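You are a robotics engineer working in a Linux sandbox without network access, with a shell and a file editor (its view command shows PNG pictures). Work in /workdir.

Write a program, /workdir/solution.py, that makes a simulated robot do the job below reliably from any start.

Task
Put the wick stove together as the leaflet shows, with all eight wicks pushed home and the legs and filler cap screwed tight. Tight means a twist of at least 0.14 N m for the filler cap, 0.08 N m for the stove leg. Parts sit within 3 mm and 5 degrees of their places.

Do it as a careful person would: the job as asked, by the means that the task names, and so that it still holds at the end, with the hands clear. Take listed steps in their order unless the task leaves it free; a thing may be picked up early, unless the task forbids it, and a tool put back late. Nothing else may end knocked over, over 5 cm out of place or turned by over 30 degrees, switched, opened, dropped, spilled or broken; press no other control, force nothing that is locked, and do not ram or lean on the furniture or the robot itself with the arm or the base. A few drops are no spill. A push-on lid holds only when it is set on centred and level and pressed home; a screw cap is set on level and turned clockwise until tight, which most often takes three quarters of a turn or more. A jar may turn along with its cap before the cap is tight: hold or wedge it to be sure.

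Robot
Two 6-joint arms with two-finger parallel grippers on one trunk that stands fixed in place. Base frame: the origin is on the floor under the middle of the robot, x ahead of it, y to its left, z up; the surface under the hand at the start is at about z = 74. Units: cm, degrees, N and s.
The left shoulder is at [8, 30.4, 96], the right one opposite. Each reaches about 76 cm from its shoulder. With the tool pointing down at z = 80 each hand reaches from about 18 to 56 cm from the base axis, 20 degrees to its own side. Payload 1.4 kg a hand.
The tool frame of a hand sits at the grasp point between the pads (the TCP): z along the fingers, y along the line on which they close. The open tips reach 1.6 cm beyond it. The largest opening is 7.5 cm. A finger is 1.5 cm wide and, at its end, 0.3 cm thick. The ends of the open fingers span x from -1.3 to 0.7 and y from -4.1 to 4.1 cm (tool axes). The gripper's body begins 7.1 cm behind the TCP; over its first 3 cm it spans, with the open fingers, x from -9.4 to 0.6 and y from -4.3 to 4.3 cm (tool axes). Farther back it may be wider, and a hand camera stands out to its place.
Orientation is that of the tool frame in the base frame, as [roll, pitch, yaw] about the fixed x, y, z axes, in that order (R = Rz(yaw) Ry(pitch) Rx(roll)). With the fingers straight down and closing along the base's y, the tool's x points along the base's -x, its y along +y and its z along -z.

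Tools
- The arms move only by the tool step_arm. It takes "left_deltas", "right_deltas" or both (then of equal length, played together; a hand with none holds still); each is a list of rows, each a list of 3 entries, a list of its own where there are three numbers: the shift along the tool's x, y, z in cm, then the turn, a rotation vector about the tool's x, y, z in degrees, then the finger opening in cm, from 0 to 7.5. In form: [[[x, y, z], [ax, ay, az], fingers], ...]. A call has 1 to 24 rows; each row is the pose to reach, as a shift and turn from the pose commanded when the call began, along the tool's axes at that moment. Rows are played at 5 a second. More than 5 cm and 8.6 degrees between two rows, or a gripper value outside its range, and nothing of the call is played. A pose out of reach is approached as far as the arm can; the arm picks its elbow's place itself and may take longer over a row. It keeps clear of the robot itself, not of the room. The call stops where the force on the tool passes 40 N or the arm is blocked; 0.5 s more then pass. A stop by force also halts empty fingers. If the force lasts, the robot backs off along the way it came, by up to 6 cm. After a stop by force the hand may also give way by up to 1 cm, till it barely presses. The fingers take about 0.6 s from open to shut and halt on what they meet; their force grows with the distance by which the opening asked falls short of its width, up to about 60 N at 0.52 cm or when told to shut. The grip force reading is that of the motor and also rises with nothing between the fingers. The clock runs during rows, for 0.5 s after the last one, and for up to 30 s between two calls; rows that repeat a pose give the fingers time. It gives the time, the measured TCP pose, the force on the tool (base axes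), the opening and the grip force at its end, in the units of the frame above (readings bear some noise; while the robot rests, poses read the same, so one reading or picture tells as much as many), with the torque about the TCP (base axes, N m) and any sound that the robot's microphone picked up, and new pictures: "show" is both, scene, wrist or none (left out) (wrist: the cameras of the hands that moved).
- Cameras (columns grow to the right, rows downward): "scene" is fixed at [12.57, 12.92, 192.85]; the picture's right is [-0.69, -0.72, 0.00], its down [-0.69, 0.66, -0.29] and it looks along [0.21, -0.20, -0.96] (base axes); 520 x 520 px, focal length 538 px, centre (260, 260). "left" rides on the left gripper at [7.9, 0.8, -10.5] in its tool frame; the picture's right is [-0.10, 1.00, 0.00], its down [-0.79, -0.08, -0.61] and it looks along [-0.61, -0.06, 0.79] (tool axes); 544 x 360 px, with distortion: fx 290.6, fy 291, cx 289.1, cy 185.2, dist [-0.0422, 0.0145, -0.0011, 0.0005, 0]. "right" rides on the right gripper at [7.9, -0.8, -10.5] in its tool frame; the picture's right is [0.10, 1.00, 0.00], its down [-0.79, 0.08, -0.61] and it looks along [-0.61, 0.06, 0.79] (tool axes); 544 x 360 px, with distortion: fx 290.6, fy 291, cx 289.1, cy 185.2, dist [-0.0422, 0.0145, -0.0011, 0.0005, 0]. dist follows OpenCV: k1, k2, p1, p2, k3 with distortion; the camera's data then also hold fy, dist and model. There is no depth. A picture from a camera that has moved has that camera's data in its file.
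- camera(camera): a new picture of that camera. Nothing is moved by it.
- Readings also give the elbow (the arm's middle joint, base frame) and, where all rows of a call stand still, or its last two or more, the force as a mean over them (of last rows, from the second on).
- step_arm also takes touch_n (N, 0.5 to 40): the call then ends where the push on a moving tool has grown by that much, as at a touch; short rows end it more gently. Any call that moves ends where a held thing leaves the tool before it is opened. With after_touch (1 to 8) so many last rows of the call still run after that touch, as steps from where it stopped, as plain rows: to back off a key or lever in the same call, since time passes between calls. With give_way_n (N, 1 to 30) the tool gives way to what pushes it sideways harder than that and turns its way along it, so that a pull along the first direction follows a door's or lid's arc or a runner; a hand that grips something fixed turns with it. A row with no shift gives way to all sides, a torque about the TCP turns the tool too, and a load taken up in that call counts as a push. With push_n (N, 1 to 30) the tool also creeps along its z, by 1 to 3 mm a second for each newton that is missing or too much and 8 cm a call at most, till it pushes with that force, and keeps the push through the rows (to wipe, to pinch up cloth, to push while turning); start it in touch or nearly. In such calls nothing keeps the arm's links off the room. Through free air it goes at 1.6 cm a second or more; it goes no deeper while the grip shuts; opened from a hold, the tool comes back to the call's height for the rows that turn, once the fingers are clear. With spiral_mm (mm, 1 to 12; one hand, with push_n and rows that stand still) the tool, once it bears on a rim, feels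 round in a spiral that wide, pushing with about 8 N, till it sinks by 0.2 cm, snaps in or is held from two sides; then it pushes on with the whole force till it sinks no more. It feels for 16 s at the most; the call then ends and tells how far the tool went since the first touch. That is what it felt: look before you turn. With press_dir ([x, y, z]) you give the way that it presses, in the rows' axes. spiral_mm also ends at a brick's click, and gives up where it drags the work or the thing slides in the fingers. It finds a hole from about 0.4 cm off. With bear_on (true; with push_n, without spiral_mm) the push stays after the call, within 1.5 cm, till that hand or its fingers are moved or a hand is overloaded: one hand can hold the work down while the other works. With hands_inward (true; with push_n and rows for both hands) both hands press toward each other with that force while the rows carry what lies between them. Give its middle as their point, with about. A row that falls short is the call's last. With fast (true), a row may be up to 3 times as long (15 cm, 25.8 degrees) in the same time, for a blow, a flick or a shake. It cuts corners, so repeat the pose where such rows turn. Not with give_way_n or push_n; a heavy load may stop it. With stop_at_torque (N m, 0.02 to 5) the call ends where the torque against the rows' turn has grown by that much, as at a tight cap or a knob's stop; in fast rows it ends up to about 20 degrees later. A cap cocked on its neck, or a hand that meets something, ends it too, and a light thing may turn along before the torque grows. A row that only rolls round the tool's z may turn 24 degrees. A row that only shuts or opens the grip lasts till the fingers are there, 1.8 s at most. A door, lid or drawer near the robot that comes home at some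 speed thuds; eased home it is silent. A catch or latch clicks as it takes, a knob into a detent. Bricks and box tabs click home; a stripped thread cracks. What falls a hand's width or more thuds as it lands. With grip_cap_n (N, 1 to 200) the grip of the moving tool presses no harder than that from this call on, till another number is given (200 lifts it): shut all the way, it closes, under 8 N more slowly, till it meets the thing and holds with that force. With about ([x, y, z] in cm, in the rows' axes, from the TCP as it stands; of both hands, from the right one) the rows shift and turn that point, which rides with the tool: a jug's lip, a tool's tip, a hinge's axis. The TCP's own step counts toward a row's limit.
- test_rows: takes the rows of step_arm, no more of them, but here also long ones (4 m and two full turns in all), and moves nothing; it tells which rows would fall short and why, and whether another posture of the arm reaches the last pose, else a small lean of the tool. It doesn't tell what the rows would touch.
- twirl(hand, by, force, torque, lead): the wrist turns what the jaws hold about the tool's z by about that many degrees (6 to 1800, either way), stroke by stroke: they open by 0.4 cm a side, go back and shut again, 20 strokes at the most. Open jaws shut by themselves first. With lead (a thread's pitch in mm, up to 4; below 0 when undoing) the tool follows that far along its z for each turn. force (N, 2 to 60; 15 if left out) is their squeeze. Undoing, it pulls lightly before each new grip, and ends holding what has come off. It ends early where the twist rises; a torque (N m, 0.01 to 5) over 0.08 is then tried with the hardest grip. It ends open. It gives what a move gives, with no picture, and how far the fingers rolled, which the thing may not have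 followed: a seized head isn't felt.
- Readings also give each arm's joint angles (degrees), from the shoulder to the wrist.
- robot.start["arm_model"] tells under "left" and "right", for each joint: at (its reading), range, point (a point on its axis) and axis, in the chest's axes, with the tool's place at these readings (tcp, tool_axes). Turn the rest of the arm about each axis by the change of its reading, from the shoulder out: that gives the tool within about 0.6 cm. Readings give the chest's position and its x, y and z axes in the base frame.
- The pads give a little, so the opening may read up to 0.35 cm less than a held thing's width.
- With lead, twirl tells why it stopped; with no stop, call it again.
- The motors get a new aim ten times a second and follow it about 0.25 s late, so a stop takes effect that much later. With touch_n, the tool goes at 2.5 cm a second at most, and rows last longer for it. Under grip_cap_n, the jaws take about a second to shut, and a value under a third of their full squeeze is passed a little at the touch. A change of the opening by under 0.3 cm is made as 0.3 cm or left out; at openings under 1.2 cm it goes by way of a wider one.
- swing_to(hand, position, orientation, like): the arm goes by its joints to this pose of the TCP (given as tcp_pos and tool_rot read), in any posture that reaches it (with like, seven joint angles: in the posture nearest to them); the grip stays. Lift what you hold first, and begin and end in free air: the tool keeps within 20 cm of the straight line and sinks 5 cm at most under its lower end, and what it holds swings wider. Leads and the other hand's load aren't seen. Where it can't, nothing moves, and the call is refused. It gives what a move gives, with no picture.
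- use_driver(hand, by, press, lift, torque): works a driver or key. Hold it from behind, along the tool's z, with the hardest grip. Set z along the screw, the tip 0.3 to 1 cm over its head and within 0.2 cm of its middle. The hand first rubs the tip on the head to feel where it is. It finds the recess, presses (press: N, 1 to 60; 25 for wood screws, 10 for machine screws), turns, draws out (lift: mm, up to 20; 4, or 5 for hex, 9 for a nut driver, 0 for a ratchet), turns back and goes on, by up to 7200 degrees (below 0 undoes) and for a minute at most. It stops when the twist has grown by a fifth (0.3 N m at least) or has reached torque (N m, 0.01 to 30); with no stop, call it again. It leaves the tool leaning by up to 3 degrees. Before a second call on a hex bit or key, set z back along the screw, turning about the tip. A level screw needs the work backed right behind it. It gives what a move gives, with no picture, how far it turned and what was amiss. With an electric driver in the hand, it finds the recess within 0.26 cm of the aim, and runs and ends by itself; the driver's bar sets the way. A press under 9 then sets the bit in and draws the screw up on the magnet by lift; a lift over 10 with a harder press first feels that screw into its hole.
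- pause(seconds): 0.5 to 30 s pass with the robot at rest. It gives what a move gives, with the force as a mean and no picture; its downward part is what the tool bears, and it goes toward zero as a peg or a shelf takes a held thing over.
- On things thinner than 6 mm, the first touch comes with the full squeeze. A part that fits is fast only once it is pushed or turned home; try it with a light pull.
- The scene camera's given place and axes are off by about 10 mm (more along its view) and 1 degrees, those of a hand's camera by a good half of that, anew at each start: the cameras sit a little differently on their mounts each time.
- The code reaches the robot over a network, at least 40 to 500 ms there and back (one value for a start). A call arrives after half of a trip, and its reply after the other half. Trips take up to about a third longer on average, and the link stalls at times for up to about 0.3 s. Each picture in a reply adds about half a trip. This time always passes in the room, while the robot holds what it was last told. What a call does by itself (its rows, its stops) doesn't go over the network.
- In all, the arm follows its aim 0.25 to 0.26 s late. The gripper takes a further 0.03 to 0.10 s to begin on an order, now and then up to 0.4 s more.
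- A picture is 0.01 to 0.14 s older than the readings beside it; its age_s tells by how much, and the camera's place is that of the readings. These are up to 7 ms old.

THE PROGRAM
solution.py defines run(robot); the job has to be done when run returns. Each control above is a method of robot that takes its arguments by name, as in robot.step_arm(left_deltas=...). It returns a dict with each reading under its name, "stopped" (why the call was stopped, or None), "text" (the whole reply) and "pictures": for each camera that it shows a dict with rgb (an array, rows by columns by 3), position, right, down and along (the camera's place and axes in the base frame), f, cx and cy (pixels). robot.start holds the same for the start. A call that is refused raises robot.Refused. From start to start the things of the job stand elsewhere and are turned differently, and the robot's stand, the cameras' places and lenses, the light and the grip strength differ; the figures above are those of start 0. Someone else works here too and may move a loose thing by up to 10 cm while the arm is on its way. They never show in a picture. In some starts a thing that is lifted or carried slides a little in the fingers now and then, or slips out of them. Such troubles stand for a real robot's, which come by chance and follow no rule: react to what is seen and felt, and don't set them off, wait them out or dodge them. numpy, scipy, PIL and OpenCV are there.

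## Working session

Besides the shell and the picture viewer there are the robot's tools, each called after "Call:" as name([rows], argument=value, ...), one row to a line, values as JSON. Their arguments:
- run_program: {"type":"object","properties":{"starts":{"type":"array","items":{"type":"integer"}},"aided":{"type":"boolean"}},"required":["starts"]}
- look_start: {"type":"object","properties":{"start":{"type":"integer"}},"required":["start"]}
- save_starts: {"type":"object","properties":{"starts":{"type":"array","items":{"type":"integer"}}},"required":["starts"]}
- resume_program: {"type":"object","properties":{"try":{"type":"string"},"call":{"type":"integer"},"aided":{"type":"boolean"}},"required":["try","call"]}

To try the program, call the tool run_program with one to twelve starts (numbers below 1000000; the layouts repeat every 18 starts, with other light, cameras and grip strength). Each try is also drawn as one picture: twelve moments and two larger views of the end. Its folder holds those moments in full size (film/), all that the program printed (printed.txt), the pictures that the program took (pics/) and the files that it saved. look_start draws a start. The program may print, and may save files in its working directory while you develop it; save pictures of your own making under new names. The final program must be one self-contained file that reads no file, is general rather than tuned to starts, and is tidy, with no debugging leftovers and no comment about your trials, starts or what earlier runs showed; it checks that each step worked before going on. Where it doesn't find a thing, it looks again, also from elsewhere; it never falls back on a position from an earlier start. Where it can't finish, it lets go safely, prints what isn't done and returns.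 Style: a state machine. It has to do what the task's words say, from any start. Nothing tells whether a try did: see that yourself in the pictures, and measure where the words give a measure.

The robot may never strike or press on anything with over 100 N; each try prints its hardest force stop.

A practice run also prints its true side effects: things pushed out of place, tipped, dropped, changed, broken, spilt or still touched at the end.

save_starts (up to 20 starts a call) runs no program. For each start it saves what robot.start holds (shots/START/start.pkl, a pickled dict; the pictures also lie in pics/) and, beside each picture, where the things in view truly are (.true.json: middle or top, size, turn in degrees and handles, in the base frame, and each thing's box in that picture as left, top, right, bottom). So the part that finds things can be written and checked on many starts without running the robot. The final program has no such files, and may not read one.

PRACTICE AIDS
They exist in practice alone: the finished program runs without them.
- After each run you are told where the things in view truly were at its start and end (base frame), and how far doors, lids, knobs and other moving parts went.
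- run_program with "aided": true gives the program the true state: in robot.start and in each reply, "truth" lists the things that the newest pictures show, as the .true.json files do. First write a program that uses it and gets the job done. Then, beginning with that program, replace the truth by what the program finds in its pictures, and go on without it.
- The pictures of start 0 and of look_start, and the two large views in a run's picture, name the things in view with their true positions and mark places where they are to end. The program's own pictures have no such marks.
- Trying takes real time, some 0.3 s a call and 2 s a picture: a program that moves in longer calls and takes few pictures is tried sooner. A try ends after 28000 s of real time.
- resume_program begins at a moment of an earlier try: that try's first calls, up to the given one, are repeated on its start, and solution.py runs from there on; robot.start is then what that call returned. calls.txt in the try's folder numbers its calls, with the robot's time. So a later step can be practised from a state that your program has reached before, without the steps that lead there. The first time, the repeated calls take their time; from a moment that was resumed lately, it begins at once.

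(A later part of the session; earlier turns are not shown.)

```bash
cd /workdir && cat src/00* 2>/dev/null; cat src/10_geometry.py src/20_vision.py
```

```text
"""Puts a wick stove together with two arms, guided by the cameras on their hands.

Every part is a small 3D model whose edges are fitted to the pictures. The tank serves as the
target on which the arms are calibrated, and each part is steered onto its seat by eye.
Units: cm, degrees, N. Poses are 4 x 4 matrices in the robot's base frame.
"""
import copy
import heapq
import itertools

import cv2
import numpy as np
from scipy.optimize import least_squares
from scipy.spatial.distance import cdist
from scipy.spatial.transform import Rotation

# ---------------------------------------------------------------------------------------------
# Poses
# ---------------------------------------------------------------------------------------------

UP = np.array([0.0, 0.0, 1.0])
TABLE = 74.0
BOARD = 75.0


def sind(a):
    return np.sin(np.radians(a))


def cosd(a):
    return np.cos(np.radians(a))


def heading(v):
    return float(np.degrees(np.arctan2(v[1], v[0])))


def wrap(angle, period=360.0):
    return (angle + period / 2) % period - period / 2


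def norm(v):
    return np.linalg.norm(v, axis=-1)


def unit(v):
    v = np.asarray(v, float)
    return v / np.maximum(norm(v), 1e-9)[..., None]


def rot_x(a):
    c, s = cosd(a), sind(a)
    return np.array([[1, 0, 0], [0, c, -s], [0, s, c]])


def rot_y(a):
    c, s = cosd(a), sind(a)
    return np.array([[c, 0, s], [0, 1, 0], [-s, 0, c]])


def rot_z(a):
    c, s = cosd(a), sind(a)
    return np.array([[c, -s, 0], [s, c, 0], [0, 0, 1]])


def from_rotvec(w):
    return cv2.Rodrigues(np.radians(np.asarray(w, float)))[0]


def to_rotvec(R):
    return Rotation.from_matrix(R[:3, :3]).as_rotvec(degrees=True)


def turn_onto(a, b):
    """The smallest rotation that takes direction a to direction b."""
    axis = np.cross(a, b)
    return from_rotvec(unit(axis) * np.degrees(np.arctan2(norm(axis), np.dot(a, b))))


def pose(p=(0, 0, 0), R=None):
    T = np.eye(4)
    T[:3, 3] = p
    if R is not None:
        T[:3, :3] = R
    return T


def inverse(T):
    return pose(-T[:3, :3].T @ T[:3, 3], T[:3, :3].T)


def apply(T, X):
    return np.asarray(X, float) @ T[:3, :3].T + T[:3, 3]


def about(point, R):
    """The motion that turns by R about a point."""
    point = np.asarray(point, float)
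    return pose(point - R @ point, R)


def shifted(T, by):
    return pose(by) @ T


def raised(T, by):
    return shifted(T, by * UP)


def between(A, B, share):
    turn = to_rotvec(B[:3, :3] @ A[:3, :3].T)
    return pose(A[:3, 3] + share * (B[:3, 3] - A[:3, 3]), from_rotvec(share * turn) @ A[:3, :3])


def gap(A, B):
    """Distance and angle between two poses."""
    return float(norm(A[:3, 3] - B[:3, 3])), float(norm(to_rotvec(A[:3, :3] @ B[:3, :3].T)))


def tilt(T):
    return float(np.degrees(np.arccos(np.clip(T[2, 2], -1, 1))))


def polar(radius, angle, z=0.0):
    return np.array([radius * cosd(angle), radius * sind(angle), z])


FINGERS_DOWN = np.diag([-1.0, 1.0, -1.0])


def tool_rotation(yaw, pitch=0.0):
    """The tool looking towards yaw, its fingers leaning forward by pitch and closing level."""
    return rot_z(yaw) @ rot_y(-pitch) @ FINGERS_DOWN


# ---------------------------------------------------------------------------------------------
# Arm kinematics
# ---------------------------------------------------------------------------------------------

MIRROR = {"right": 1.0, "left": -1.0}
UPPER_ARM, FOREARM, ELBOW_BEND, WRIST_LINK = 26.40, 25.22, 13.76, 7.44
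WRIST_IN_TOOL = np.array([-4.41, 0.0, -16.59])
JOINT_LOW = np.array([-148.0, -88.0, 2.0, -88.0, 2.0, -118.0])
JOINT_HIGH = np.array([173.0, 118.0, 175.0, 88.0, 178.0, 118.0])


def arm_root(side):
    return np.array([6.0, -30.0 * MIRROR[side], 96.0])


def bearing(side, point):
    return heading(np.asarray(point[:2]) - arm_root(side)[:2])


def arm_points(side, q):
    """Shoulder, elbow, end of the forearm and wrist centre for the joint angles q."""
    slopes = np.array([q[1], q[1] + q[2] - ELBOW_BEND, q[1] + q[2] + q[3]])
    lengths = np.array([UPPER_ARM, FOREARM, WRIST_LINK])
    out = 2.0 + np.r_[0.0, np.cumsum(lengths * sind(slopes))]
    height = np.r_[0.0, np.cumsum(lengths * cosd(slopes))]
    yaw = MIRROR[side] * q[0]
    return arm_root(side) + np.stack([out * cosd(yaw), out * sind(yaw), height], 1)


def forward(side, q):
    m = MIRROR[side]
    R = (rot_z(m * q[0]) @ rot_y(q[1] + q[2] + q[3] - 180) @ rot_x(m * (90 - q[4]))
         @ rot_z(-m * q[5]) @ FINGERS_DOWN)
    return pose(arm_points(side, q)[3] - R @ WRIST_IN_TOOL, R)


def backward(side, T):
    """Joint angles for a tool pose, and their leeway in degrees (below 0: out of reach)."""
    m = MIRROR[side]
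    wrist = apply(T, WRIST_IN_TOOL) - arm_root(side)
    yaw = heading(wrist)
    M = rot_z(-yaw) @ T[:3, :3] @ FINGERS_DOWN
    slope = 180 + np.degrees(np.arctan2(M[0, 2], M[2, 2]))
    lean = np.degrees(np.arcsin(np.clip(-M[1, 2], -1, 1)))
    roll = np.degrees(np.arctan2(M[1, 0], M[1, 1]))
    out = np.hypot(wrist[0], wrist[1]) - 2.0 - WRIST_LINK * sind(slope)
    height = wrist[2] - WRIST_LINK * cosd(slope)
    span = np.hypot(out, height)
    cosine = (span ** 2 - UPPER_ARM ** 2 - FOREARM ** 2) / (2 * UPPER_ARM * FOREARM)
    bend = np.degrees(np.arccos(np.clip(cosine, -1, 1)))
    shoulder = np.degrees(np.arctan2(out, height)
                          - np.arctan2(FOREARM * sind(bend), UPPER_ARM + FOREARM * cosd(bend)))
    elbow = bend + ELBOW_BEND
    q = np.array([m * yaw, shoulder, elbow, slope - shoulder - elbow, 90 - m * lean, -m * roll])
    stretch = 5.0 * (UPPER_ARM + FOREARM - 0.3 - span)
    return q, float(min((q - JOINT_LOW).min(), (JOINT_HIGH - q).min(), stretch))


# ---------------------------------------------------------------------------------------------
# Shapes and their edges in a picture
# ---------------------------------------------------------------------------------------------

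# Materials. At an edge, the one listed first tells which change of colour to look for.
# Cast iron shows light where it faces up, and dark elsewhere.
(FINGER, HOLE, COTTON, RED, GREEN, BRASS, PAPER, LIP, BORE, INSIDE, LIT, IRON, MESH, SHEET, STEEL, WOOD,
 NOTHING, CAST) = range(18)
CONTRAST = {FINGER: (-0.5, -0.5, -0.5), HOLE: (-0.6, -0.4, 0.0), (COTTON, WOOD): (-0.7, -0.2, 1.5),
            RED: (0.6, -1.0, 0.0), GREEN: (-1.0, 0.9, 0.0), BRASS: (0.45, 0.35, -1.0),
            PAPER: (0.3, 0.3, 0.3), LIP: (0.4, 0.4, 0.4), INSIDE: (-0.4, -0.4, -0.2),
            LIT: (0.6, -1.8, 1.3), IRON: (-0.5, -0.5, 0.0), MESH: (-0.4, -0.4, -0.2),
            WOOD: (1.0, -0.3, -0.7), (GREEN, BRASS): (-1.0, 0.5, 0.5), (LIT, IRON): (0.4, 0.4, 0.4),
            (COTTON, GREEN): (1.0, -0.9, 0.3), (COTTON, BRASS): (-0.45, -0.35, 1.0)}
BRIGHT_LINE = (0.0, 0.0, 0.0, 1.0)

# Colours, as ranges of log(red / green), log(blue / green) and log(brightness) against the table's.
COLOURS = {COTTON: ((0.045, 0.21), (-0.15, 0.14), (-0.45, 2)), LIP: ((0.04, 0.17), (-0.09, 0.16), (-0.6, 2)),
           LIT: ((0.04, 0.18), (0.015, 0.17), (-0.8, 0.45)), IRON: ((0.035, 0.19), (0.0, 0.18), (-3, -0.2)),
           BRASS: ((0.1, 0.6), (-2, -0.55), (-3, 2)), RED: ((0.55, 3), (-0.6, 0.2), (-3, 2)),
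           GREEN: ((-2, -0.2), (-0.45, 0.05), (-3, 2)), WOOD: ((0.17, 0.45), (-0.48, -0.16), (-3, 2))}
COMMON_TINTS = np.array([(0, 0), (0.28, -0.29), (0.09, 0.07)])  # table, wood and grey
TABLE_TINT = np.array([-0.08, -0.07])


def contrast_table():
    table = np.zeros((NOTHING + 1, NOTHING + 1, 4), np.float32)
    for a, b in itertools.combinations(range(NOTHING + 1), 2):
        table[a, b, :3] = CONTRAST.get((a, b), CONTRAST.get(a, 0.0))
        table[b, a] = -table[a, b]
    return table


EDGE_CONTRAST = contrast_table()


class Shape:
    """Turned surfaces with axes along z, and flat faces, each of some material."""

    def __init__(self, step=0.3):
        self.step = step
        self.cones = np.zeros((0, 8))
        self.triangles = np.zeros((0, 3, 3))
        self.triangle_material = np.zeros(0, int)
        self.creases = np.zeros((0, 6))
        self.glints = np.zeros((0, 6))

    def circle(self, radius, z, at=(0, 0)):
        count = int(np.clip(2 * np.pi * radius / self.step, 14, 100))
        a = np.arange(count) * 360.0 / count
        return np.stack([at[0] + radius * cosd(a), at[1] + radius * sind(a), z + 0 * a,
                         -sind(a), cosd(a), 0 * a], 1)

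    def bead(self, radius, z):
        """Adds a rolled rim, which shows as a bright line."""
        self.glints = np.vstack([self.glints, self.circle(radius, z)])
        return self

    def turned(self, profile, material, at=(0, 0), inner=None, creased=True):
        """Adds the surface of a profile of (radius, z), listed from the foot up and inwards."""
        for (r0, z0), (r1, z1) in zip(profile, profile[1:]):
            z1 += 1e-3 * (z0 == z1)
            row = [at[0], at[1], r0, z0, r1, z1, material, material if inner is None else inner]
            self.cones = np.vstack([self.cones, row])
        self.creases = np.vstack([self.creases] + [self.circle(r, z, at) for r, z in profile if r and creased])
        return self

    def face(self, corners, material):
        """Adds a flat face; all of it must be in sight from its first corner."""
        P = np.array(corners, float)
        fan = [[P[0], P[i], P[i + 1]] for i in range(1, len(P) - 1)]
        self.triangles = np.concatenate([self.triangles, fan])
        self.triangle_material = np.r_[self.triangle_material, [material] * len(fan)]
        for a, b in zip(P, np.roll(P, -1, 0)):
            count = int(np.clip(round(norm(b - a) / self.step), 1, 40))
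            share = (np.arange(count)[:, None] + 0.5) / count
            line = np.c_[a + share * (b - a), np.tile(unit(b - a), (count, 1))]
            self.creases = np.vstack([self.creases, line])
        self.creases = self.creases[np.unique(self.creases[:, :3].round(3), axis=0, return_index=True)[1]]
        return self

    def loft(self, sections, material):
        """Adds the solid that joins cross-sections with equally many corners."""
        self.face(sections[0], material).face(sections[-1], material)
        for A, B in zip(sections, sections[1:]):
            for i in range(len(A)):
                self.face([A[i - 1], A[i], B[i], B[i - 1]], material)
        return self

    def box(self, low, high, material, T=np.eye(4)):
        plan = [(low[0], low[1]), (high[0], low[1]), (high[0], high[1]), (low[0], high[1])]
        return self.loft([apply(T, [(x, y, z) for x, y in plan]) for z in (low[2], high[2])], material)

    def cast(self, eye, rays, up):
        """Distance to, and material of, what each ray meets first."""
        depths, materials = [np.full((len(rays), 1), 1e6)], [np.full((len(rays), 1), NOTHING)]
        if len(self.cones):
            cx, cy, r0, z0, r1, z1, outer, inner = self.cones.T
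            slope = (r1 - r0) / (z1 - z0)
            ox, oy, r = eye[0] - cx, eye[1] - cy, r0 + slope * (eye[2] - z0)
            dx, dy, dz = rays[:, :1], rays[:, 1:2], rays[:, 2:]
            a = dx * dx + dy * dy - (slope * dz) ** 2
            b = ox * dx + oy * dy - r * slope * dz
            square = b * b - a * (ox * ox + oy * oy - r * r)
            root = np.sqrt(np.maximum(square, 0))
            for sign, material in ((-1, outer), (1, inner)):
                t = (sign * root - b) / a
                z = eye[2] + t * dz
                depths.append(np.where((square > 0) & (t > 0) & ((z - z0) * (z - z1) <= 0), t, np.inf))
                materials.append(np.broadcast_to(material.astype(int), t.shape))
        if len(self.triangles):
            V = self.triangles - eye
            normals = np.cross(V, np.roll(V, -1, 1))
            volume = (V[:, 0] * normals[:, 1]).sum(1)
            sides = np.einsum("rk,tek->ert", rays, normals * np.sign(volume)[:, None, None])
            depths.append(np.where(sides.min(0) >= 0, np.abs(volume) / (sides.sum(0) + 1e-12), np.inf))
            shade = np.where(np.abs(unit(normals.sum(1)) @ up) > 0.7, LIT, IRON)
            material = np.where(self.triangle_material == CAST, shade, self.triangle_material)
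            materials.append(np.broadcast_to(material, depths[-1].shape))
        depths, materials = np.hstack(depths), np.hstack(materials)
        first = np.arange(len(rays)), depths.argmin(1)
        return depths[first], materials[first]

    def outline(self, eye):
        """Points and directions of all glints, all creases and the turned surfaces' flanks."""
        lines = [self.glints, self.creases]
        for cx, cy, r0, z0, r1, z1, _, _ in self.cones:
            count = int(abs(z1 - z0) / self.step)
            slope = (r1 - r0) / (z1 - z0)
            cosine = (r0 + slope * (eye[2] - z0)) / np.hypot(eye[0] - cx, eye[1] - cy)
            if count == 0 or abs(cosine) >= 1:
                continue
            share = (np.arange(count)[:, None] + 0.5) / count
            for sign in (-1, 1):
                a = heading(eye - (cx, cy, 0)) + sign * np.degrees(np.arccos(cosine))
                foot, top = polar(r0, a, z0), polar(r1, a, z1)
                lines.append(np.c_[(cx, cy, 0) + foot + share * (top - foot),
                                   np.tile(unit(top - foot), (count, 1))])
        lines = np.vstack(lines)
        return lines[:, :3], lines[:, 3:]


class Body:
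    """A shape at a pose."""

    def __init__(self, shape, T):
        self.shape, self.T = shape, T

    @property
    def place(self):
        return self.T[:3, 3]

    def cast(self, eye, rays):
        return self.shape.cast(apply(inverse(self.T), eye), rays @ self.T[:3, :3], self.T[2, :3])


class Shot:
    """A picture, the pose T of its camera, and the robot's own parts that show in it."""

    def __init__(self, picture, T, fingers):
        self.rgb = cv2.GaussianBlur(np.asarray(picture["rgb"], np.float32), (0, 0), 0.7)
        self.focal = np.array([picture["f"], picture.get("fy", picture["f"])], float)
        self.centre = np.array([picture["cx"], picture["cy"]], float)
        self.lens = np.array(picture.get("dist", np.zeros(5)), float)
        self.size = np.array(self.rgb.shape[1::-1])
        self.T = T
        self.fingers = [(f.shape, inverse(self.T) @ f.T) for f in fingers]
        light = cv2.GaussianBlur(self.rgb.mean(2), (0, 0), 4)[..., None] + 40
        self.slopes = [cv2.Sobel(self.rgb, cv2.CV_32F, *d) * 20 / light for d in ((1, 0), (0, 1))]
        self.relief = self.rgb.min(2) * 100 / light[..., 0]
        self.tints, self.maps = balanced_tints(self.rgb), {}

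    @property
    def eye(self):
        return self.T[:3, 3]

    def from_pose(self, T, fingers=None):
        """The same picture with its camera at another pose."""
        shot = copy.copy(self)
        shot.T = T
        if fingers is not None:
            shot.fingers = [(f.shape, inverse(T) @ f.T) for f in fingers]
        return shot

    def own_parts(self):
        return [Body(shape, self.T @ T) for shape, T in self.fingers]

    def project(self, X):
        Y = apply(inverse(self.T), X)
        depth = np.maximum(Y[..., 2], 0.1)
        x, y = Y[..., 0] / depth, Y[..., 1] / depth
        k1, k2, p1, p2, _ = self.lens
        r2 = x * x + y * y
        gain = 1 + k1 * r2 + k2 * r2 * r2
        bent = np.stack([x * gain + 2 * p1 * x * y + p2 * (r2 + 2 * x * x),
                         y * gain + 2 * p2 * x * y + p1 * (r2 + 2 * y * y)], -1)
        return bent * self.focal + self.centre

    def rays(self, pixels):
        flat = (np.asarray(pixels, float).reshape(-1, 1, 2) - self.centre) / self.focal
        flat = cv2.undistortPoints(flat, np.eye(3), self.lens)[:, 0] if len(flat) else flat[:, 0]
        return unit(np.c_[flat, np.ones(len(flat))]) @ self.T[:3, :3].T

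    def shows(self, pixels, margin=3):
        return ((pixels > margin) & (pixels < self.size - 1 - margin)).all(-1)

    def likeness(self, material):
        """How far each pixel has the material's colour, from 0 to 1."""
        if material not in self.maps:
            low, high = np.array(COLOURS[material], np.float32).T
            inside = np.minimum(self.tints - low, high - self.tints) / np.float32((0.04, 0.04, 0.2))
            self.maps[material] = np.clip(0.5 + inside.min(2), 0, 1)
        return self.maps[material]

    def beside_fingers(self):
        """1 for the pixels that do not show the camera's own gripper."""
        if FINGER not in self.maps:
            pixels = np.stack(np.meshgrid(*(np.arange(2, n, 4) for n in self.size)), -1)
            free = cast_all(self.own_parts(), self.eye, self.rays(pixels))[1] == NOTHING
            free = cv2.erode(free.reshape(pixels.shape[:2]).astype(np.float32), np.ones((3, 3), np.uint8))
            self.maps[FINGER] = cv2.resize(free, self.size, interpolation=cv2.INTER_NEAREST)
        return self.maps[FINGER]

    def uncovered(self, hulls):
        """1 for the pixels that show neither the gripper nor one of the hulls (sets of points)."""
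        free = self.beside_fingers().copy()
        for points in hulls:
            points = points[apply(inverse(self.T), points)[:, 2] > 2]
            if len(points) > 2:
                corners = cv2.convexHull(np.clip(self.project(points), -3000, 3000).astype(np.int32))
                cv2.fillConvexPoly(free, corners, 0)
                cv2.polylines(free, [corners], True, 0, 5)
        return free

    def beside_cloth(self):
        """1 for the pixels that show no blue checked cloth."""
        blue = (self.tints[..., 1] > 0.22).astype(np.float32)
        return 1 - cv2.morphologyEx(cv2.medianBlur(blue, 3), cv2.MORPH_CLOSE, np.ones((29, 29), np.uint8))

    def sight(self, points, free):
        """How well each of a grid of points can be made out, from 0 to 1."""
        pixels, distance = self.project(points), norm(points - self.eye)
        clear = (sample(free, pixels) > 0.5) & self.shows(pixels, 10) & (distance < FARTHEST)
        return clear * np.minimum(1, 32 / distance) ** 2

    def edge_strength(self, pixels, normals, contrast):
        """How well the picture at pixels [edge, trial] shows each edge's change of colour."""
        sx, sy = (sample(s, pixels) for s in self.slopes)
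        across = sx * normals[:, None, :1] + sy * normals[:, None, 1:]
        known = np.abs(contrast).sum(1)[:, None] > 0
        strength = np.where(known, (across * contrast[:, None, :3]).sum(-1), 0.6 * norm(across))
        glint = contrast[:, 3] > 0
        if glint.any():
            a, b, c = (sample(self.relief, pixels[glint] + d * normals[glint, None]) for d in (-2, 0, 2))
            strength[glint] = b - 0.5 * (a + c) - 0.25 * np.abs(a - c)
        return strength


def balanced_tints(rgb):
    """The colours of a picture, freed of the camera's cast and gain."""
    logs = np.log(rgb + 8)
    tints = np.stack([logs[..., 0] - logs[..., 1], logs[..., 2] - logs[..., 1], logs.mean(2)], 2)
    some = tints[::8, ::8].reshape(-1, 3)
    casts = TABLE_TINT + np.array(list(itertools.product(np.arange(-0.06, 0.061, 0.015), repeat=2)))
    near = np.stack([np.exp(-(cdist(casts + tint, some[:, :2]) / 0.025) ** 2) for tint in COMMON_TINTS])
    best = np.sqrt(near.mean(2)).sum(0).argmax()
    weights = near[:2, best].sum(0) + 1e-6
    return tints - np.float32([*casts[best], np.average(some[:, 2], weights=weights)])


def stated_camera(picture):
    U, _, Vt = np.linalg.svd(np.stack([picture["right"], picture["down"], picture["along"]], 1))
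    return pose(picture["position"], U @ Vt)


def sample(image, pixels):
    """Image values at pixels [n, m, 2]; 0 outside the image."""
    pixels = np.clip(pixels, -9, 9999).astype(np.float32)
    return cv2.remap(image, pixels[..., 0], pixels[..., 1], cv2.INTER_LINEAR)


def cast_all(bodies, eye, rays):
    depths, materials = (np.array(v) for v in zip(*[b.cast(eye, rays) for b in bodies]))
    first = depths.argmin(0), np.arange(len(rays))
    return depths[first], materials[first]


class Edges:
    """The points at which some bodies should show an edge in a shot."""

    def __init__(self, shot, bodies, others=()):
        self.shot = shot
        scene = [*bodies, *others, *shot.own_parts()]
        outlines = [(b.T, *b.shape.outline(apply(inverse(b.T), shot.eye))) for b in bodies]
        X = np.vstack([apply(T, points) for T, points, _ in outlines])
        along = np.vstack([directions @ T[:3, :3].T for T, _, directions in outlines])
        glint = np.concatenate([np.arange(len(o[1])) < len(b.shape.glints) for b, o in zip(bodies, outlines)])
        keep = shot.shows(shot.project(X))
        X, along, glint = X[keep], along[keep], glint[keep]
        keep = cast_all(scene, shot.eye, unit(X - shot.eye))[0] > norm(X - shot.eye) - 0.06
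        X, along, glint = X[keep], along[keep], glint[keep]
        pixels = shot.project(X)
        normals = unit((shot.project(X + 0.01 * along) - pixels)[:, ::-1] * (1, -1))
        probes = pixels + np.array([-1.6, -0.1, 0.1, 1.6])[:, None, None] * normals
        m = cast_all(scene, shot.eye, shot.rays(probes))[1].reshape(4, -1)
        keep = (m[0] == m[1]) & (m[2] == m[3]) & (m[1] != m[2]) | glint
        if shot.fingers:
            keep &= m.min(0) != FINGER
        self.X, self.normals, self.sides = X[keep], normals[keep], m[1:3].T[keep]
        self.contrast = np.where(glint[:, None], BRIGHT_LINE, EDGE_CONTRAST[m[2], m[1]])[keep]

    def __len__(self):
        return len(self.X)

    def thinned(self, count):
        keep = np.unique(np.linspace(0, len(self) - 1, min(count, len(self))).astype(int))
        self.X, self.normals, self.sides, self.contrast = (
            values[keep] for values in (self.X, self.normals, self.sides, self.contrast))
        return self

    def scores(self, pixels):
        """Mean clipped edge strength for trial places pixels [edge, trial]."""
        return np.clip(self.shot.edge_strength(pixels, self.normals, self.contrast), -10, 25).mean(0)

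    def colour_scores(self, pixels, material, likeness):
        """How far the material's colour lies on its side of the outline, and only there."""
        side = np.diff((self.sides == material).astype(int))[:, 0]
        step = 1.8 * (side[:, None] * self.normals)[side != 0, None]
        if len(step) == 0:
            return np.zeros(pixels.shape[1])
        inner, outer = (sample(likeness, pixels[side != 0] + d) for d in (step, -1.5 * step))
        return (inner - outer).mean(0)

    def best_shift(self, reach):
        """The shift of the whole outline in the picture that matches best."""
        steps = np.arange(-reach, reach + 1, 2.0 if reach > 12 else 1.0)
        shifts = np.stack(np.meshgrid(steps, steps), -1).reshape(-1, 2)
        few = copy.copy(self).thinned(120)
        scores = few.scores(self.shot.project(few.X)[:, None] + shifts)
        return shifts[np.argmax(scores * (1 - 0.1 * (norm(shifts) / reach) ** 2))]

    def search(self, pixels, reach):
        """The strongest edge near each of the pixels along its normal: place and strength."""
        steps = np.arange(-reach - 0.5, reach + 0.51, 0.5)
        trials = pixels[:, None] + steps[:, None] * self.normals[:, None]
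        strength = self.shot.edge_strength(trials, self.normals, self.contrast)
        i = np.clip((strength * np.exp(-0.5 * (steps / reach) ** 2)).argmax(1), 1, len(steps) - 2)
        a, b, c = (strength[np.arange(len(i)), i + k] for k in (-1, 0, 1))
        offset = steps[i] + 0.5 * np.clip(0.5 * (a - c) / np.minimum(a - 2 * b + c, -1e-6), -1, 1)
        return pixels + offset[:, None] * self.normals, b


class Fit:
    """The outcome of a fit: the motion that it made, and how well the edges then agree."""

    def __init__(self, motion, agreement, points):
        self.motion, self.agreement, self.points = motion, agreement, points

    def good(self, agreement=0.5, points=15):
        return self.agreement >= agreement and self.points >= points


def fit(shots, bodies, spread, others=(), frame=None, jump=0, reaches=(5, 3.5, 2.5, 2, 2)):
    """Moves the bodies together till their edges lie on those in the shots.

    spread: how far they may be off, as three shifts along and three turns about frame's axes.
    jump: how far off they may be in the pictures, in pixels, if more than the first reach.
    """
    frame = pose(bodies[0].place) if frame is None else frame
    start = [b.T for b in bodies]
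    spread, x = np.asarray(spread, float), np.zeros(6)
    motion, agreement, count = np.eye(4), 0.0, 0
    for turn, reach in enumerate(reaches):
        if turn in (0, 1, 3):
            sets = [e for e in (Edges(s, bodies, others) for s in shots) if len(e) >= 4]
            local = [apply(inverse(motion @ frame), e.X) for e in sets]
        if not sets:
            return Fit(motion, 0.0, 0)
        targets, clear = [], []
        for e, P in zip(sets, local):
            shift = e.best_shift(jump) if jump and turn == 0 else 0.0
            found, strength = e.search(e.shot.project(apply(motion @ frame, P)) + shift, reach)
            targets.append(found)
            clear.append(np.clip((strength - 2) / 10, 0, 1))
        clear = np.concatenate(clear)
        weights = clear * np.concatenate([np.full(len(e), min(1.0, 60 / len(e))) for e in sets])
        for inner in range(4):
            F = motion @ frame
            rows, errors = [], []
            for e, P, found in zip(sets, local, targets):
                X = apply(F, P)
                pixels = e.shot.project(X)
                pull = np.stack([((e.shot.project(X + 0.01 * axis) - pixels) * e.normals).sum(1) / 0.01
                                 for axis in F[:3, :3].T], 1)
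                rows.append(np.c_[pull, np.radians(np.cross(P, pull))])
                errors.append(((found - pixels) * e.normals).sum(1))
            J, errors = np.vstack(rows), np.concatenate(errors)
            tolerance = max(0.8, reach / 4) + (jump if turn == inner == 0 else 0)
            w = weights / (1 + (errors / tolerance) ** 2) / 0.7 ** 2
            x += np.linalg.solve(J.T @ (J * w[:, None]) + np.diag(spread ** -2),
                                 J.T @ (w * errors) - x / spread ** 2)
            motion = frame @ pose(x[:3], from_rotvec(x[3:])) @ inverse(frame)
        for b, T in zip(bodies, start):
            b.T = motion @ T
        count, share = len(errors), np.concatenate([np.full(len(e), min(1.0, 40 / len(e))) for e in sets])
        agreement = float(np.average((np.abs(errors) < 1.2) & (clear > 0.25 * clear.max()), weights=share))
    return Fit(motion, agreement, count)


def match(shots, bodies, spread, enough=0.7, tries=5, frame=None, **options):
    """Fits from several starting poses within the spread and keeps the best outcome."""
    frame = pose(bodies[0].place) if frame is None else frame
    start, best = [b.T for b in bodies], Fit(np.eye(4), -1.0, 0)
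    chance = np.random.default_rng(1)
    for attempt in range(tries):
        x = chance.uniform(-1, 1, 6) * spread * (attempt > 0)
        nudge = frame @ pose(x[:3], from_rotvec(x[3:])) @ inverse(frame)
        for b, T in zip(bodies, start):
            b.T = nudge @ T
        outcome = fit(shots, bodies, spread, frame=nudge @ frame, **options)
        if outcome.agreement > best.agreement:
            best = Fit(outcome.motion @ nudge, outcome.agreement, outcome.points)
        if best.agreement >= enough:
            break
    for b, T in zip(bodies, start):
        b.T = best.motion @ T
    return best



SCAN_STEP, SCAN_TILE, FARTHEST = 0.3, 20, 65.0


def grid(low, high):
    x, y = (np.arange(a, b, SCAN_STEP) for a, b in zip(low[:2], high[:2]))
    return np.stack(np.meshgrid(x, y, [TABLE], indexing="ij"), -1)[:, :, 0]


class Sketch:
    """What is looked for in a search: a shape in some postures, a point on it and its colour there."""

    def __init__(self, shape, mark, colour=None, turns=(0,), posture=np.eye(4), least=0.3):
        self.shape, self.mark, self.colour, self.least = shape, np.array(mark, float), colour, least
        self.postures = [pose(R=rot_z(a)) @ posture for a in turns]

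    def scan(self, shot, likeness, posture, places, wanted):
        """How well a shot shows the sketch at those of a grid of places that are wanted."""
        scores = np.zeros(places.shape[:2], np.float32)
        bare = shot.from_pose(shot.T, ())
        for i, j in itertools.product(*(range(0, n, SCAN_TILE) for n in places.shape[:2])):
            part = np.s_[i:i + SCAN_TILE, j:j + SCAN_TILE]
            if wanted[part].any():
                spots = places[part][wanted[part]]
                edges = Edges(bare, [Body(self.shape, shifted(posture, spots.mean(0)))]).thinned(40)
                if len(edges) >= 8:
                    pixels = shot.project(edges.X[:, None] + (spots - spots.mean(0)))
                    sharp = np.clip(edges.scores(pixels) / 12, 0, 1)
                    fitting = sharp if self.colour is None else edges.colour_scores(pixels, self.colour, likeness)
                    scores[part][wanted[part]] = np.sqrt(sharp * np.maximum(fitting, 0))
        return cv2.dilate(scores, np.ones((5, 5), np.uint8))

    def evidence(self, shots, places, hulls):
        """How well the shots together show each posture at each of the places, from 0 to 1."""
        total, count = np.zeros((len(self.postures), *places.shape[:2])), np.zeros(places.shape[:2])
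        marks = places + apply(self.postures[0], self.mark)
        for shot in shots:
            free = shot.uncovered(hulls) * shot.beside_cloth()
            sight = shot.sight(marks, free)
            likeness = free if self.colour is None else free * shot.likeness(self.colour)
            wanted = sight * sample(cv2.dilate(likeness, np.ones((3, 3), np.uint8)), shot.project(marks)) > 0.1
            total += [sight * self.scan(shot, likeness, posture, places, wanted) for posture in self.postures]
            count += sight
        return np.array([cv2.GaussianBlur(t / (count + 0.5), (0, 0), 1) for t in total])
```

```bash
cd /workdir && cat src/25_parts.py src/30_hands.py
```

```text
# ---------------------------------------------------------------------------------------------
# The gripper and the parts. A part's frame lies in the middle of its foot, z up.
# ---------------------------------------------------------------------------------------------

# Cross-sections of a finger: front (x, z), back (x, z), and its inner and outer face's y.
FINGER_SECTIONS = [((0.53, 1.63), (-0.77, 1.46), 0.0, 0.28), ((0.54, -1.05), (-3.1, -1.14), 0.09, 0.75),
                   ((0.54, -4.92), (-5.77, -4.13), 0.33, 2.36), ((0.54, -6.0), (-8.2, -5.9), 0.42, 2.43)]
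FINGER_SHAPES = {
    side: Shape(0.2).loft([[(xf, side * inner, zf), (xf, side * outer, zf),
                            (xb, side * (inner + 0.1), zb), (xb, side * inner, zb)]
                           for (xf, zf), (xb, zb), inner, outer in FINGER_SECTIONS], FINGER)
    for side in (-1, 1)}
WIDEST = 7.5
PALM = Shape().box((-9.4, -7, -14), (0.9, 7, -5.6), FINGER)


def gripper_bodies(tool, opening):
    fingers = [Body(shape, tool @ pose((0, side * opening / 2, 0))) for side, shape in FINGER_SHAPES.items()]
    return fingers + [Body(PALM, tool)]


TUBES = [polar(3.36, 22.5 + 45 * k, 10.0) for k in range(8)]
STUDS = [polar(8.6, 120 * k, 6.8) for k in range(3)]
NECK = np.array([-7.92, 0.0, 6.67])
TANK_TOP = 5.62
WICK_FOOT, RING_FOOT = 2.0, TANK_TOP + 13.0
SLOTS = [pose(polar(8.41, 60 + 120 * k), rot_z(60 + 120 * k)) for k in range(3)]


def plain_tank_shape():
    shape = Shape(0.35).turned([(10.07, 0.54), (9.92, 5.26), (9.35, TANK_TOP), (0, TANK_TOP)], GREEN)
    return shape.turned([(5.28, TANK_TOP), (5.28, 6.25), (5.05, 6.4), (3.95, 6.4), (3.95, 7.5),
                         (2.3, 7.5), (2.3, 8.41), (0, 8.41)], STEEL)


def tank_shape():
    shape = plain_tank_shape()
    for x, y, z in TUBES:
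        shape.turned([(0.57, 7.5), (0.57, z), (0.37, z)], BRASS, (x, y))
        shape.turned([(0.37, z), (0, z)], HOLE, (x, y))
    shape.turned([(1.05, TANK_TOP), (1.05, NECK[2]), (0.78, NECK[2])], BRASS, NECK)
    shape.turned([(0.78, NECK[2]), (0, NECK[2])], HOLE, NECK)
    for x, y, z in STUDS:
        shape.turned([(0.32, TANK_TOP), (0.32, z), (0, z)], STEEL, (x, y))
    return shape


def sleeve_shape(foot, wall, mouth, height):
    return Shape().turned([(foot, 0.1), (wall, 0.45), (wall, height - 0.35), (mouth, height)], SHEET, inner=INSIDE)


def distant_sleeve_shape(radius, height):
    shape = Shape().turned([(radius - 0.1, 0), (radius - 0.1, height)], MESH, creased=False)
    shape.creases = shape.circle(radius - 0.05, 0)
    return shape.bead(radius, height)


def leg_shape():
    shape = Shape(0.25).turned([(0.7, 0), (0.7, 10.5), (0.8, 10.5), (0.8, 13)], STEEL)
    return shape.turned([(0.8, 13), (0.22, 13)], LIP).turned([(0.22, 13), (0.22, 14), (0, 14)], BORE)


def plain_ring_shape():
    return Shape(0.4).turned([(6.03, 0), (10.4, 0), (10.4, 0.33), (6.33, 0.33), (6.33, 1.6),
                              (6.03, 1.6), (6.03, 0)], IRON)


def ring_shape():
    shape = plain_ring_shape()
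    for stud, slot in zip(STUDS, SLOTS):
        shape.turned([(0.35, 0.34), (0, 0.34)], BORE, stud)
        shape.box((-1.85, -0.76, 0.33), (1.82, 0.76, 1.19), IRON, slot)
        shape.face(apply(slot, [(1.56 * x, 0.49 * y, 1.2) for x, y in ((-1, -1), (1, -1), (1, 1), (-1, 1))]), HOLE)
    return shape


def rest_shape():
    half = [(1.5, 1.48), (2.2, 2.45), (2.2, 3.03)]
    profile = half + [(-x, z) for x, z in half[::-1]] + [(-1.5, 0), (1.5, 0)]
    return Shape(0.25).loft([[(x, y, z) for x, z in profile] for y in (-0.42, 0.42)], CAST)


class Solid:
    """Upright tubes (x, y, inner radius, outer radius, foot, top) and boxes (low, high)."""

    def __init__(self, tubes=(), boxes=()):
        self.tubes = np.array(tubes, float).reshape(-1, 6)
        self.boxes = np.array(boxes, float).reshape(-1, 2, 3)
        corners = [(np.hypot(x, y) + outer, 0, z) for x, y, _, outer, *ends in self.tubes for z in ends]
        self.extent = norm(np.array(corners + list(np.abs(self.boxes).max(1)))).max()

    def distance(self, P):
        beyond = []
        for x, y, inner, outer, foot, top in self.tubes:
            r = np.hypot(P[:, 0] - x, P[:, 1] - y)
            wall = np.maximum(r - outer, inner - r) if inner else r - outer
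            beyond.append(np.stack([wall, np.maximum(foot - P[:, 2], P[:, 2] - top)], 1))
        beyond += [np.maximum(low - P, P - high) for low, high in self.boxes]
        return np.min([norm(np.maximum(d, 0)) + np.minimum(d.max(1), 0) for d in beyond], 0)

    def surface(self):
        """Points all over the outside."""
        points = []
        for x, y, _, outer, foot, top in self.tubes:
            angles = np.linspace(0, 360, int(np.clip(4 * outer, 4, 30)), endpoint=False)
            points += [polar(outer, a, z) + (x, y, 0) for a in angles
                       for z in np.linspace(foot, top, 2 + int((top - foot) / 2.5))]
        for low, high in self.boxes:
            points += list(itertools.product(*zip(low, high)))
        return np.array(points)


class Grip:
    """A way to hold a part: the tool's pose in the part's frame, and how wide the part is there."""

    def __init__(self, point, depth, yaw, pitch, width, room=1.6, cost=0.0, posture=np.eye(4), skew=0.0):
        """With the part in a posture, the fingers' middle passes through the point, and ends a depth below it.

        With a skew they come in that far turned, and the part turns into line as they close.
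        """
        point = apply(posture, point)
        R = tool_rotation(yaw + skew, pitch)
        lowest = max(-(R @ corner)[2] for corner in ((0.53, 0, 1.63), (-0.77, 0, 1.46)))
        spot = min((lowest - depth) / cosd(pitch), 1.1)
        pad = np.array([-0.1 - 0.25 * (1.1 - spot), 0, spot])
        place = np.asarray(point, float) - R @ pad
        place[2] = point[2] - depth + lowest
        self.T, self.width, self.pitch = inverse(posture) @ pose(place, R), width, pitch
        self.opening, self.skew = min(WIDEST, width + room + 2 * abs(sind(skew))), skew
        self.cost = cost + abs(pitch - 10) / 10 + (skew / 12) ** 2


class Kind:
    """What is known of a sort of part beforehand."""

    def __init__(self, name, shape, solid, grips=(), turns=15, rough_grips=()):
        """The part is alike after each of the turns. Rough grips only serve to get it out of a corner."""
        self.name, self.shape, self.solid, self.grips, self.rough_grips = name, shape, solid, grips, rough_grips
        self.turns = [pose(R=rot_z(a)) for a in range(0, 360, turns)]
        self.round = turns <= 15
        self.hull = solid.surface()
        self.height = self.hull[:, 2].max()
        self.radius = norm(self.hull[:, :2]).max()


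class Thing(Body):
    """Something on the table."""

    def __init__(self, kind, T):
        super().__init__(kind.shape, T)
        self.kind, self.fitted, self.lost = kind, False, False

    @property
    def middle(self):
        return apply(self.T, self.kind.height / 2 * UP)


def rod(radius, height, inner=0.0):
    return Solid(tubes=[(0, 0, inner, radius, 0, height)])


def grips_across(z, depth, width, room=1.6):
    return [Grip((0, 0, z), depth, 0, pitch, width, room) for pitch in PITCHES]


def grips_on_wall(radius, z, depth, width, room, places=(90,)):
    return [Grip(polar(radius, place, z), depth, place + way, pitch, width, room)
            for place in places for way in (-90, 90) for pitch in PITCHES]


def lying(height, middle):
    """The posture of a part on its side, with its axis at a height and its middle over the place."""
    return pose(height * UP, rot_x(90)) @ pose(-middle * UP)


def grips_lying(z, depth, width, room=1.6):
    """Grips near the top of a part that lies on its side, with which it can be set upright."""
    return [Grip((0, 0, z), depth, yaw, pitch, width, room, 3.0, lying(0, 0))
            for yaw, pitch in ((90, 45), (90, 35), (90, 15), (-90, -20), (-90, -10))]


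def rough_rest_grips():
    pitches = range(-30, 60, 5)
    faces = [Grip((x, 0, 2.7), 0.4, 0, pitch, 0.85, 1.1, abs(x), skew=skew)
             for x in (-1.2, 0, 1.2) for skew in range(-40, 41, 10) for pitch in pitches]
    ends = [Grip((0, 0, 2.72), 0.4, 90, pitch, 4.4, 1.1, 2.0, skew=skew) for skew in (-12, 0, 12) for pitch in pitches]
    flat = [Grip((0, 0, z), 0.25, yaw, pitch, width, 1.0, 0.0, lying(0, 0)) for pitch in pitches
            for z, yaw, width in ((1.5, 0, 3.03), (2.72, 90, 4.4), (2.72, -90, 4.4), (0.8, 90, 3.0), (0.8, -90, 3.0))]
    return faces + ends + flat


def wooden(name, low, high, fittings=()):
    return Kind(name, Shape(0.5).box(low, high, WOOD), Solid(boxes=[(low, high), *fittings]), turns=360)


def leaflet_kind(half=21.0, length=33.0, lean=22.0):
    back, top = length * sind(lean), length * cosd(lean)
    shape = Shape(1.0).face([(0, -half, 0), (0, half, 0), (back, half, top), (back, -half, top)], PAPER)
    steps = [((back * k / 6, -half, 0), (2 * back, half, top * (k + 1) / 6)) for k in range(6)]
    return Kind("leaflet", shape, Solid(boxes=steps), turns=360)


PITCHES = range(-20, 61, 10)
LEAFLET = leaflet_kind()
WICK_BOARD = wooden("board of the wicks", (-16.5, -14.5, 0), (16.5, 14.5, 1), [((-5.3, -13.8, 1), (-3.6, -3.2, 2.4))])
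RING_BOARD = wooden("board of the ring", (-16.5, -13, 0), (16.5, 13, 1),
                    [((-4.6, y - 0.6, 1), (14.6, y + 0.6, 2.2)) for y in (-4.7, 4.7)])
RACK = wooden("rack", (-1.05, -14, 0), (1.05, 14, 3.5))
UNSEEN = Kind("things not yet seen", None, Solid(boxes=[((-28, -70, 0), (22, 70, 15)), ((15, -30, 0), (35, 30, 31))]))
TANK = Kind("tank", tank_shape(), Solid(
    [(0, 0, 0, 10, 0, TANK_TOP), (0, 0, 0, 5.3, 5, 6.4), (0, 0, 0, 3.95, 6, 10), (*NECK[:2], 0, 1.05, 5, 6.7)]
    + [(x, y, 0, 0.32, 5, z) for x, y, z in STUDS]), turns=360)
TANK_NECK = Kind("neck", None, rod(1.05, 1.0), grips_across(0.6, 0.4, 2.1))
CAP = Kind("filler cap", Shape(0.2).turned([(1.45, 0), (1.47, 1.38), (1.1, 1.59), (0, 1.6)], BRASS), rod(1.5, 1.6),
           grips_across(0.85, 0.5, 3.0))
WICK = Kind("wick", Shape().turned([(0, 0), (0.28, 0), (0.4, 0.3), (0.4, 10.2), (0.3, 10.4), (0, 10.4)], COTTON),
            rod(0.4, 10.4), grips_across(9.9, 0.4, 0.8, 1.4))
NARROW = Kind("narrow sleeve", sleeve_shape(2.6, 2.56, 2.45, 6.95), rod(2.65, 7.0), grips_across(6.0, 1.0, 5.2))
SPREADER = Kind("flame spreader", Shape(0.2).turned(
    [(2.3, 0), (2.3, 0.62), (2.9, 0.62), (2.9, 0.82), (0.65, 0.82), (0.65, 2.6), (0, 2.6)], BRASS),
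    Solid([(0, 0, 0, 2.9, 0, 0.85), (0, 0, 0, 0.65, 0, 2.6)]), grips_across(1.85, 0.7, 1.3))
WIDE = Kind("wide sleeve", sleeve_shape(4.37, 4.29, 4.2, 9.72), rod(4.35, 9.8, 4.15),
            grips_on_wall(4.25, 8.8, 0.9, 0.2, 1.3))
CASING = Kind("casing", Shape(0.4).turned([(5.54, 0.4), (5.54, 12.5)], RED, inner=INSIDE),
              rod(5.6, 12.5, 5.4), grips_on_wall(5.5, 11.5, 0.8, 0.2, 1.3))
LEG = Kind("leg", leg_shape(), Solid([(0, 0, 0, 0.8, 0, 13), (0, 0, 0, 0.22, 13, 14)]),
           grips_across(12.0, 1.0, 1.55, 1.2))
RING = Kind("top ring", ring_shape(), Solid([(0, 0, 6.03, 10.4, 0, 0.35), (0, 0, 6.03, 6.33, 0, 1.6)] + [
    (*apply(slot, (x, 0, 0))[:2], 0, 0.9, 0, 1.2) for slot in SLOTS for x in (-1, 1)]),
            grips_on_wall(8.2, 0.25, 0.6, 4.37, 1.4, (-25, 0, 25)), turns=120)
REST = Kind("pan rest", rest_shape(), Solid(boxes=[((-1.5, -0.43, 0), (1.5, 0.43, 2)),
                                                   ((-2.2, -0.43, 1.9), (2.2, 0.43, 3.03))]),
            grips_across(2.2, 0.8, 0.85)
            + [Grip((0, 0, 2.72), 0.6, 90, pitch, 4.4, cost=4.0) for pitch in PITCHES]
            + grips_lying(2.72, 0.25, 4.4), 180, rough_rest_grips())

COUNTS = {CASING: 1, WIDE: 1, NARROW: 1, SPREADER: 1, WICK: 8, LEG: 3, RING: 1, CAP: 1, REST: 3}
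RACK_ON_BOARD = pose((-14.0, 0.25, 1.0))
RACK_HOLES = [pose((0, 3.5 * (3.5 - k), 0)) for k in range(8)]
LEG_STANDS = [pose((-12.5, y, 1.0)) for y in (9.7, 3.9, -1.9)]


SKETCHES = {
    TANK: [Sketch(plain_tank_shape(), (-6.5, 3.5, TANK_TOP), GREEN, least=0.15)],
    LEAFLET: [Sketch(LEAFLET.shape, (2, 0, 5), None, range(-12, 13, 2), least=0.1)],
    WICK_BOARD: [Sketch(WICK_BOARD.shape, (0, 0, 1), None, (-2, 0, 2), least=0.15)],
    RING_BOARD: [Sketch(RING_BOARD.shape, (0, 0, 1), None, (-2, 0, 2), least=0.15)],
    CASING: [Sketch(Shape(0.4).turned([(5.5, 0), (5.5, 12.5)], RED), (0, 0, 7), RED, least=0.2)],
    WIDE: [Sketch(distant_sleeve_shape(4.35, 9.8), (0, 0, 7), least=0.27)],
    NARROW: [Sketch(distant_sleeve_shape(2.62, 7.0), (0, 0, 5), least=0.35)],
    SPREADER: [Sketch(SPREADER.shape, (0, 0, 1), BRASS)],
    WICK: [Sketch(Shape().turned([(0.4, 3.8), (0.4, 10.3), (0, 10.4)], COTTON, creased=False), (0, 0, 9), COTTON)],
    LEG: [Sketch(Shape(0.2).turned([(0.8, 12.3), (0.8, 13), (0, 13)], COTTON), (0, 0, 13), COTTON)],
    RING: [Sketch(plain_ring_shape(), (-8.3, 0, 0.3), IRON, posture=pose(1.2 * UP))],
    CAP: [Sketch(CAP.shape, (0, 0, 1), BRASS, least=0.25)],
    REST: [Sketch(REST.shape, (0, 0, 3.03), LIT, range(0, 180, 15), least=0.4),
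           Sketch(REST.shape, (0, 0.42, 1.7), LIT, range(0, 360, 20), lying(0.43, 1.7), least=0.4)]}
# ---------------------------------------------------------------------------------------------
# The hands
# ---------------------------------------------------------------------------------------------


class Trouble(Exception):
    """A step did not work out."""


class Link:
    """The robot, and the newest of its readings."""

    def __init__(self, robot):
        self.robot, self.state = robot, dict(robot.start)

    def call(self, control, **arguments):
        try:
            reply = getattr(self.robot, control)(**arguments)
        except self.robot.Refused as refusal:
            raise Trouble(f"{control} was refused: {refusal}") from refusal
        self.state.update(reply)
        return reply

    def picture(self, camera):
        return self.call("camera", camera=camera)["pictures"][camera]


STIFFNESS = 22.0  # N for each cm by which the aim lies beyond what the tool touches

# An arm's errors: six joint offsets, the sag of three joints, and the tool's shift and turn.
USUAL_ERRORS = np.array([0, 0, 0, 0, 0, 0, 0.3, 0.15, 0.35, 0.1, 0, -0.2, 0, 0, 0], float)
ERROR_SPREAD = np.array([1, 1.2, 0.9, 2, 1.6, 1.6, 0.7, 0.25, 0.25, 0.15, 0.12, 0.15, 0.3, 0.3, 0.3])


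def true_pose(side, read, errors):
    """Where the tool is when it reads as given."""
    q = backward(side, read)[0]
    out = norm((np.vstack([arm_points(side, q), read[:3, 3]]) - arm_root(side))[:, :2])
    hand = 0.6 * out[3] + 0.4 * out[4]
    levers = np.array([(out[1] + out[2] + 2 * hand) / 100 - 1,
                       (0.3 * out[2] + 0.7 * hand - out[1]) / 25 - 1, (hand - out[2]) / 10])
    bent = q + errors[:6] + np.r_[0, errors[6:9] * levers, 0, 0]
    return forward(side, bent) @ inverse(forward(side, q)) @ read @ pose(errors[9:12], from_rotvec(errors[12:]))


TRUNK = Solid([(6, y, 0, 7.2, 80, 99.6) for y in (-30, 30)], [((-15, -43.8, 81.8), (17.2, 43.8, 85.7))])
HAND_CORNERS = np.array([(6.9, 0, -11.8, 2.3), (-4.4, 0, -16.6, 3.6), (0, 0, 0, 3.2)]
                        + [(x, y, -5.7, 1.7) for x in (-1.0, -7.7) for y in (-4.2, 4.2)])


def trunk_gap(T):
    """How far a hand at this pose is from where the robot guards its own trunk."""
    if T[0, 3] > 40:
        return 9.0
    return (TRUNK.distance(apply(T, HAND_CORNERS[:, :3])) - HAND_CORNERS[:, 3]).min()


def line(A, B, step=1.0, turn=4.0):
    """Poses along the straight way from A to B, without A."""
    distance, angle = gap(A, B)
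    count = int(max(1, np.ceil(distance / step), np.ceil(angle / turn)))
    return [between(A, B, k / count) for k in range(1, count + 1)]


class Hand:
    """One arm with its gripper and camera. It is steered by true poses, not by readings."""

    def __init__(self, link, side):
        self.link, self.side = link, side
        self.errors = USUAL_ERRORS.copy()
        self.mount = inverse(self.read) @ stated_camera(link.state["pictures"][side])
        self.aim, self.asked = self.read, WIDEST
        self.load, self.hold, self.held_width = None, None, 0.0

    @property
    def read(self):
        turn = Rotation.from_euler("xyz", self.link.state[self.side + "_tool_rot"], degrees=True)
        return pose(self.link.state[self.side + "_tcp_pos"], turn.as_matrix())

    @property
    def tool(self):
        return true_pose(self.side, self.read, self.errors)

    @property
    def opening(self):
        return self.link.state[self.side + "_opening"]

    @property
    def force(self):
        return np.array(self.link.state[self.side + "_force"])

    def reading_for(self, T):
        read = T
        for _ in range(2):
            read = T @ inverse(true_pose(self.side, read, self.errors)) @ read
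        return read

    def joints_for(self, T):
        read = self.reading_for(T)
        q, leeway = backward(self.side, read)
        return q, min(leeway, 4 * trunk_gap(read))

    def pose_for(self, q):
        return true_pose(self.side, forward(self.side, q), self.errors)

    def shot(self):
        picture, tool = self.link.picture(self.side), self.tool
        shot = Shot(picture, tool @ self.mount, gripper_bodies(tool, self.opening))
        shot.taken = self, self.read, self.opening
        return shot

    def send(self, aims, **options):
        rows = []
        for aim in aims:
            delta = inverse(self.aim) @ aim
            rows.append([delta[:3, 3].tolist(), to_rotvec(delta).tolist(), float(self.asked)])
        if "push_n" in options:
            options["press_dir"] = (-self.aim[2, :3]).tolist()
        reply = self.link.call("step_arm", **{self.side + "_deltas": rows}, **options)
        self.aim = self.read if reply["stopped"] or "spiral_mm" in options or "give_way_n" in options else aims[-1]
        if "push_n" in options and not reply["stopped"]:
            self.aim = raised(self.aim, self.read[2, 3] - self.aim[2, 3] - options["push_n"] / STIFFNESS)
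        if self.load:
            self.load.T = self.tool @ self.hold
        return reply["stopped"]

    def follow(self, path, step=4.0, turn=8.0, rest=0, **options):
        """Runs through the poses, at most a step and a turn in a row. Tells why it stopped."""
        fine = [self.aim]
        for T in path:
            fine += line(fine[-1], self.reading_for(T), step / 4, turn / 4)
        aims = [self.aim]
        for here, ahead in zip(fine[1:], fine[2:]):
            distance, angle = gap(aims[-1], ahead)
            if distance > step or angle > turn:
                aims.append(here)
        aims = aims[1:] + [fine[-1]] * (1 + rest)
        for first in range(0, len(aims), 24):
            stopped = self.send(aims[first:first + 24], **options)
            if stopped:
                return stopped
        return None

    def settle(self, T, size=0.25):
        """Shakes the joints' friction off with a level wiggle that dies away on the pose."""
        aim, way = self.reading_for(T), polar(size, bearing(self.side, T[:3, 3]) + 40)
        approach = line(self.aim, aim, 2.0)[:-1]
        return self.send(approach + [shifted(aim, share * way) for share in (1, -0.8, 0.55, -0.3, 0.1, 0)])

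    def glide(self, path, step=4.0, within=0.3):
        """Runs through free air and comes to rest on the last pose."""
        stopped = self.follow(path, step, rest=1)
        for attempt in range(3):
            self.check_load()
            distance, angle = gap(self.tool, path[-1])
            if not stopped and distance < within and angle < 6 * within:
                return
            if attempt or distance > 1:
                self.aim = self.read
            if stopped or distance > 3 or angle > 8:
                raise Trouble(f"the {self.side} arm was held up")
            stopped = self.settle(path[-1])

    def grip(self, opening, **options):
        self.asked = float(np.clip(opening, 0, WIDEST))
        self.send([self.aim], **options)
        return self.opening

    def check_load(self):
        if self.load and self.opening < 0.5 * self.held_width:
            thing, self.load = self.load, None
            thing.lost = True
            raise Trouble(f"the {thing.kind.name} slipped out of the fingers")

    def find_mount(self, shots):
        """Finds how the camera sits on the gripper, from the open fingers in its pictures."""
        views = [shot.from_pose(self.mount, ()) for shot in shots]
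        *fingers, palm = gripper_bodies(np.eye(4), WIDEST)
        outcome = match(views, fingers, [0.45, 0.45, 0.45, 0.4, 0.4, 0.4], 0.8, 8, pose(self.mount[:3, 3]),
                        others=[palm], jump=24, reaches=(10, 6, 4, 3, 2, 2))
        if outcome.good(0.6):
            self.mount = inverse(outcome.motion) @ self.mount
        return outcome.good(0.6)


def reposed(shot):
    """A shot, with its camera placed by what is now known of the arm."""
    hand, read, opening = shot.taken
    tool = true_pose(hand.side, read, hand.errors)
    return shot.from_pose(tool @ hand.mount, gripper_bodies(tool, opening))


def calibrate(hands, sightings, tank):
    """Finds the arms' errors and the tank's pose from (hand, reading, tank in its camera)."""
    def unpack(x):
        errors = dict(zip(hands, USUAL_ERRORS + x[3:].reshape(2, -1) * ERROR_SPREAD))
        return tank @ pose((x[0], x[1], 0), rot_z(x[2])), errors

    def misfit(x):
        T, errors = unpack(x)
        parts = [x[:3] / (3, 3, 6), x[3:]]
        for hand, read, seen in sightings:
            off = inverse(raised(T, 8)) @ true_pose(hand.side, read, errors[hand]) @ hand.mount @ seen
            parts += [apply(off, 8 * UP) / 0.15, to_rotvec(off) / 0.3]
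        return np.concatenate(parts)

    start = np.zeros(3 + 2 * len(USUAL_ERRORS))
    T, errors = unpack(least_squares(misfit, start, loss="soft_l1", f_scale=2, max_nfev=12, ftol=1e-3).x)
    for hand in hands:
        hand.errors = errors[hand]
    return T
```

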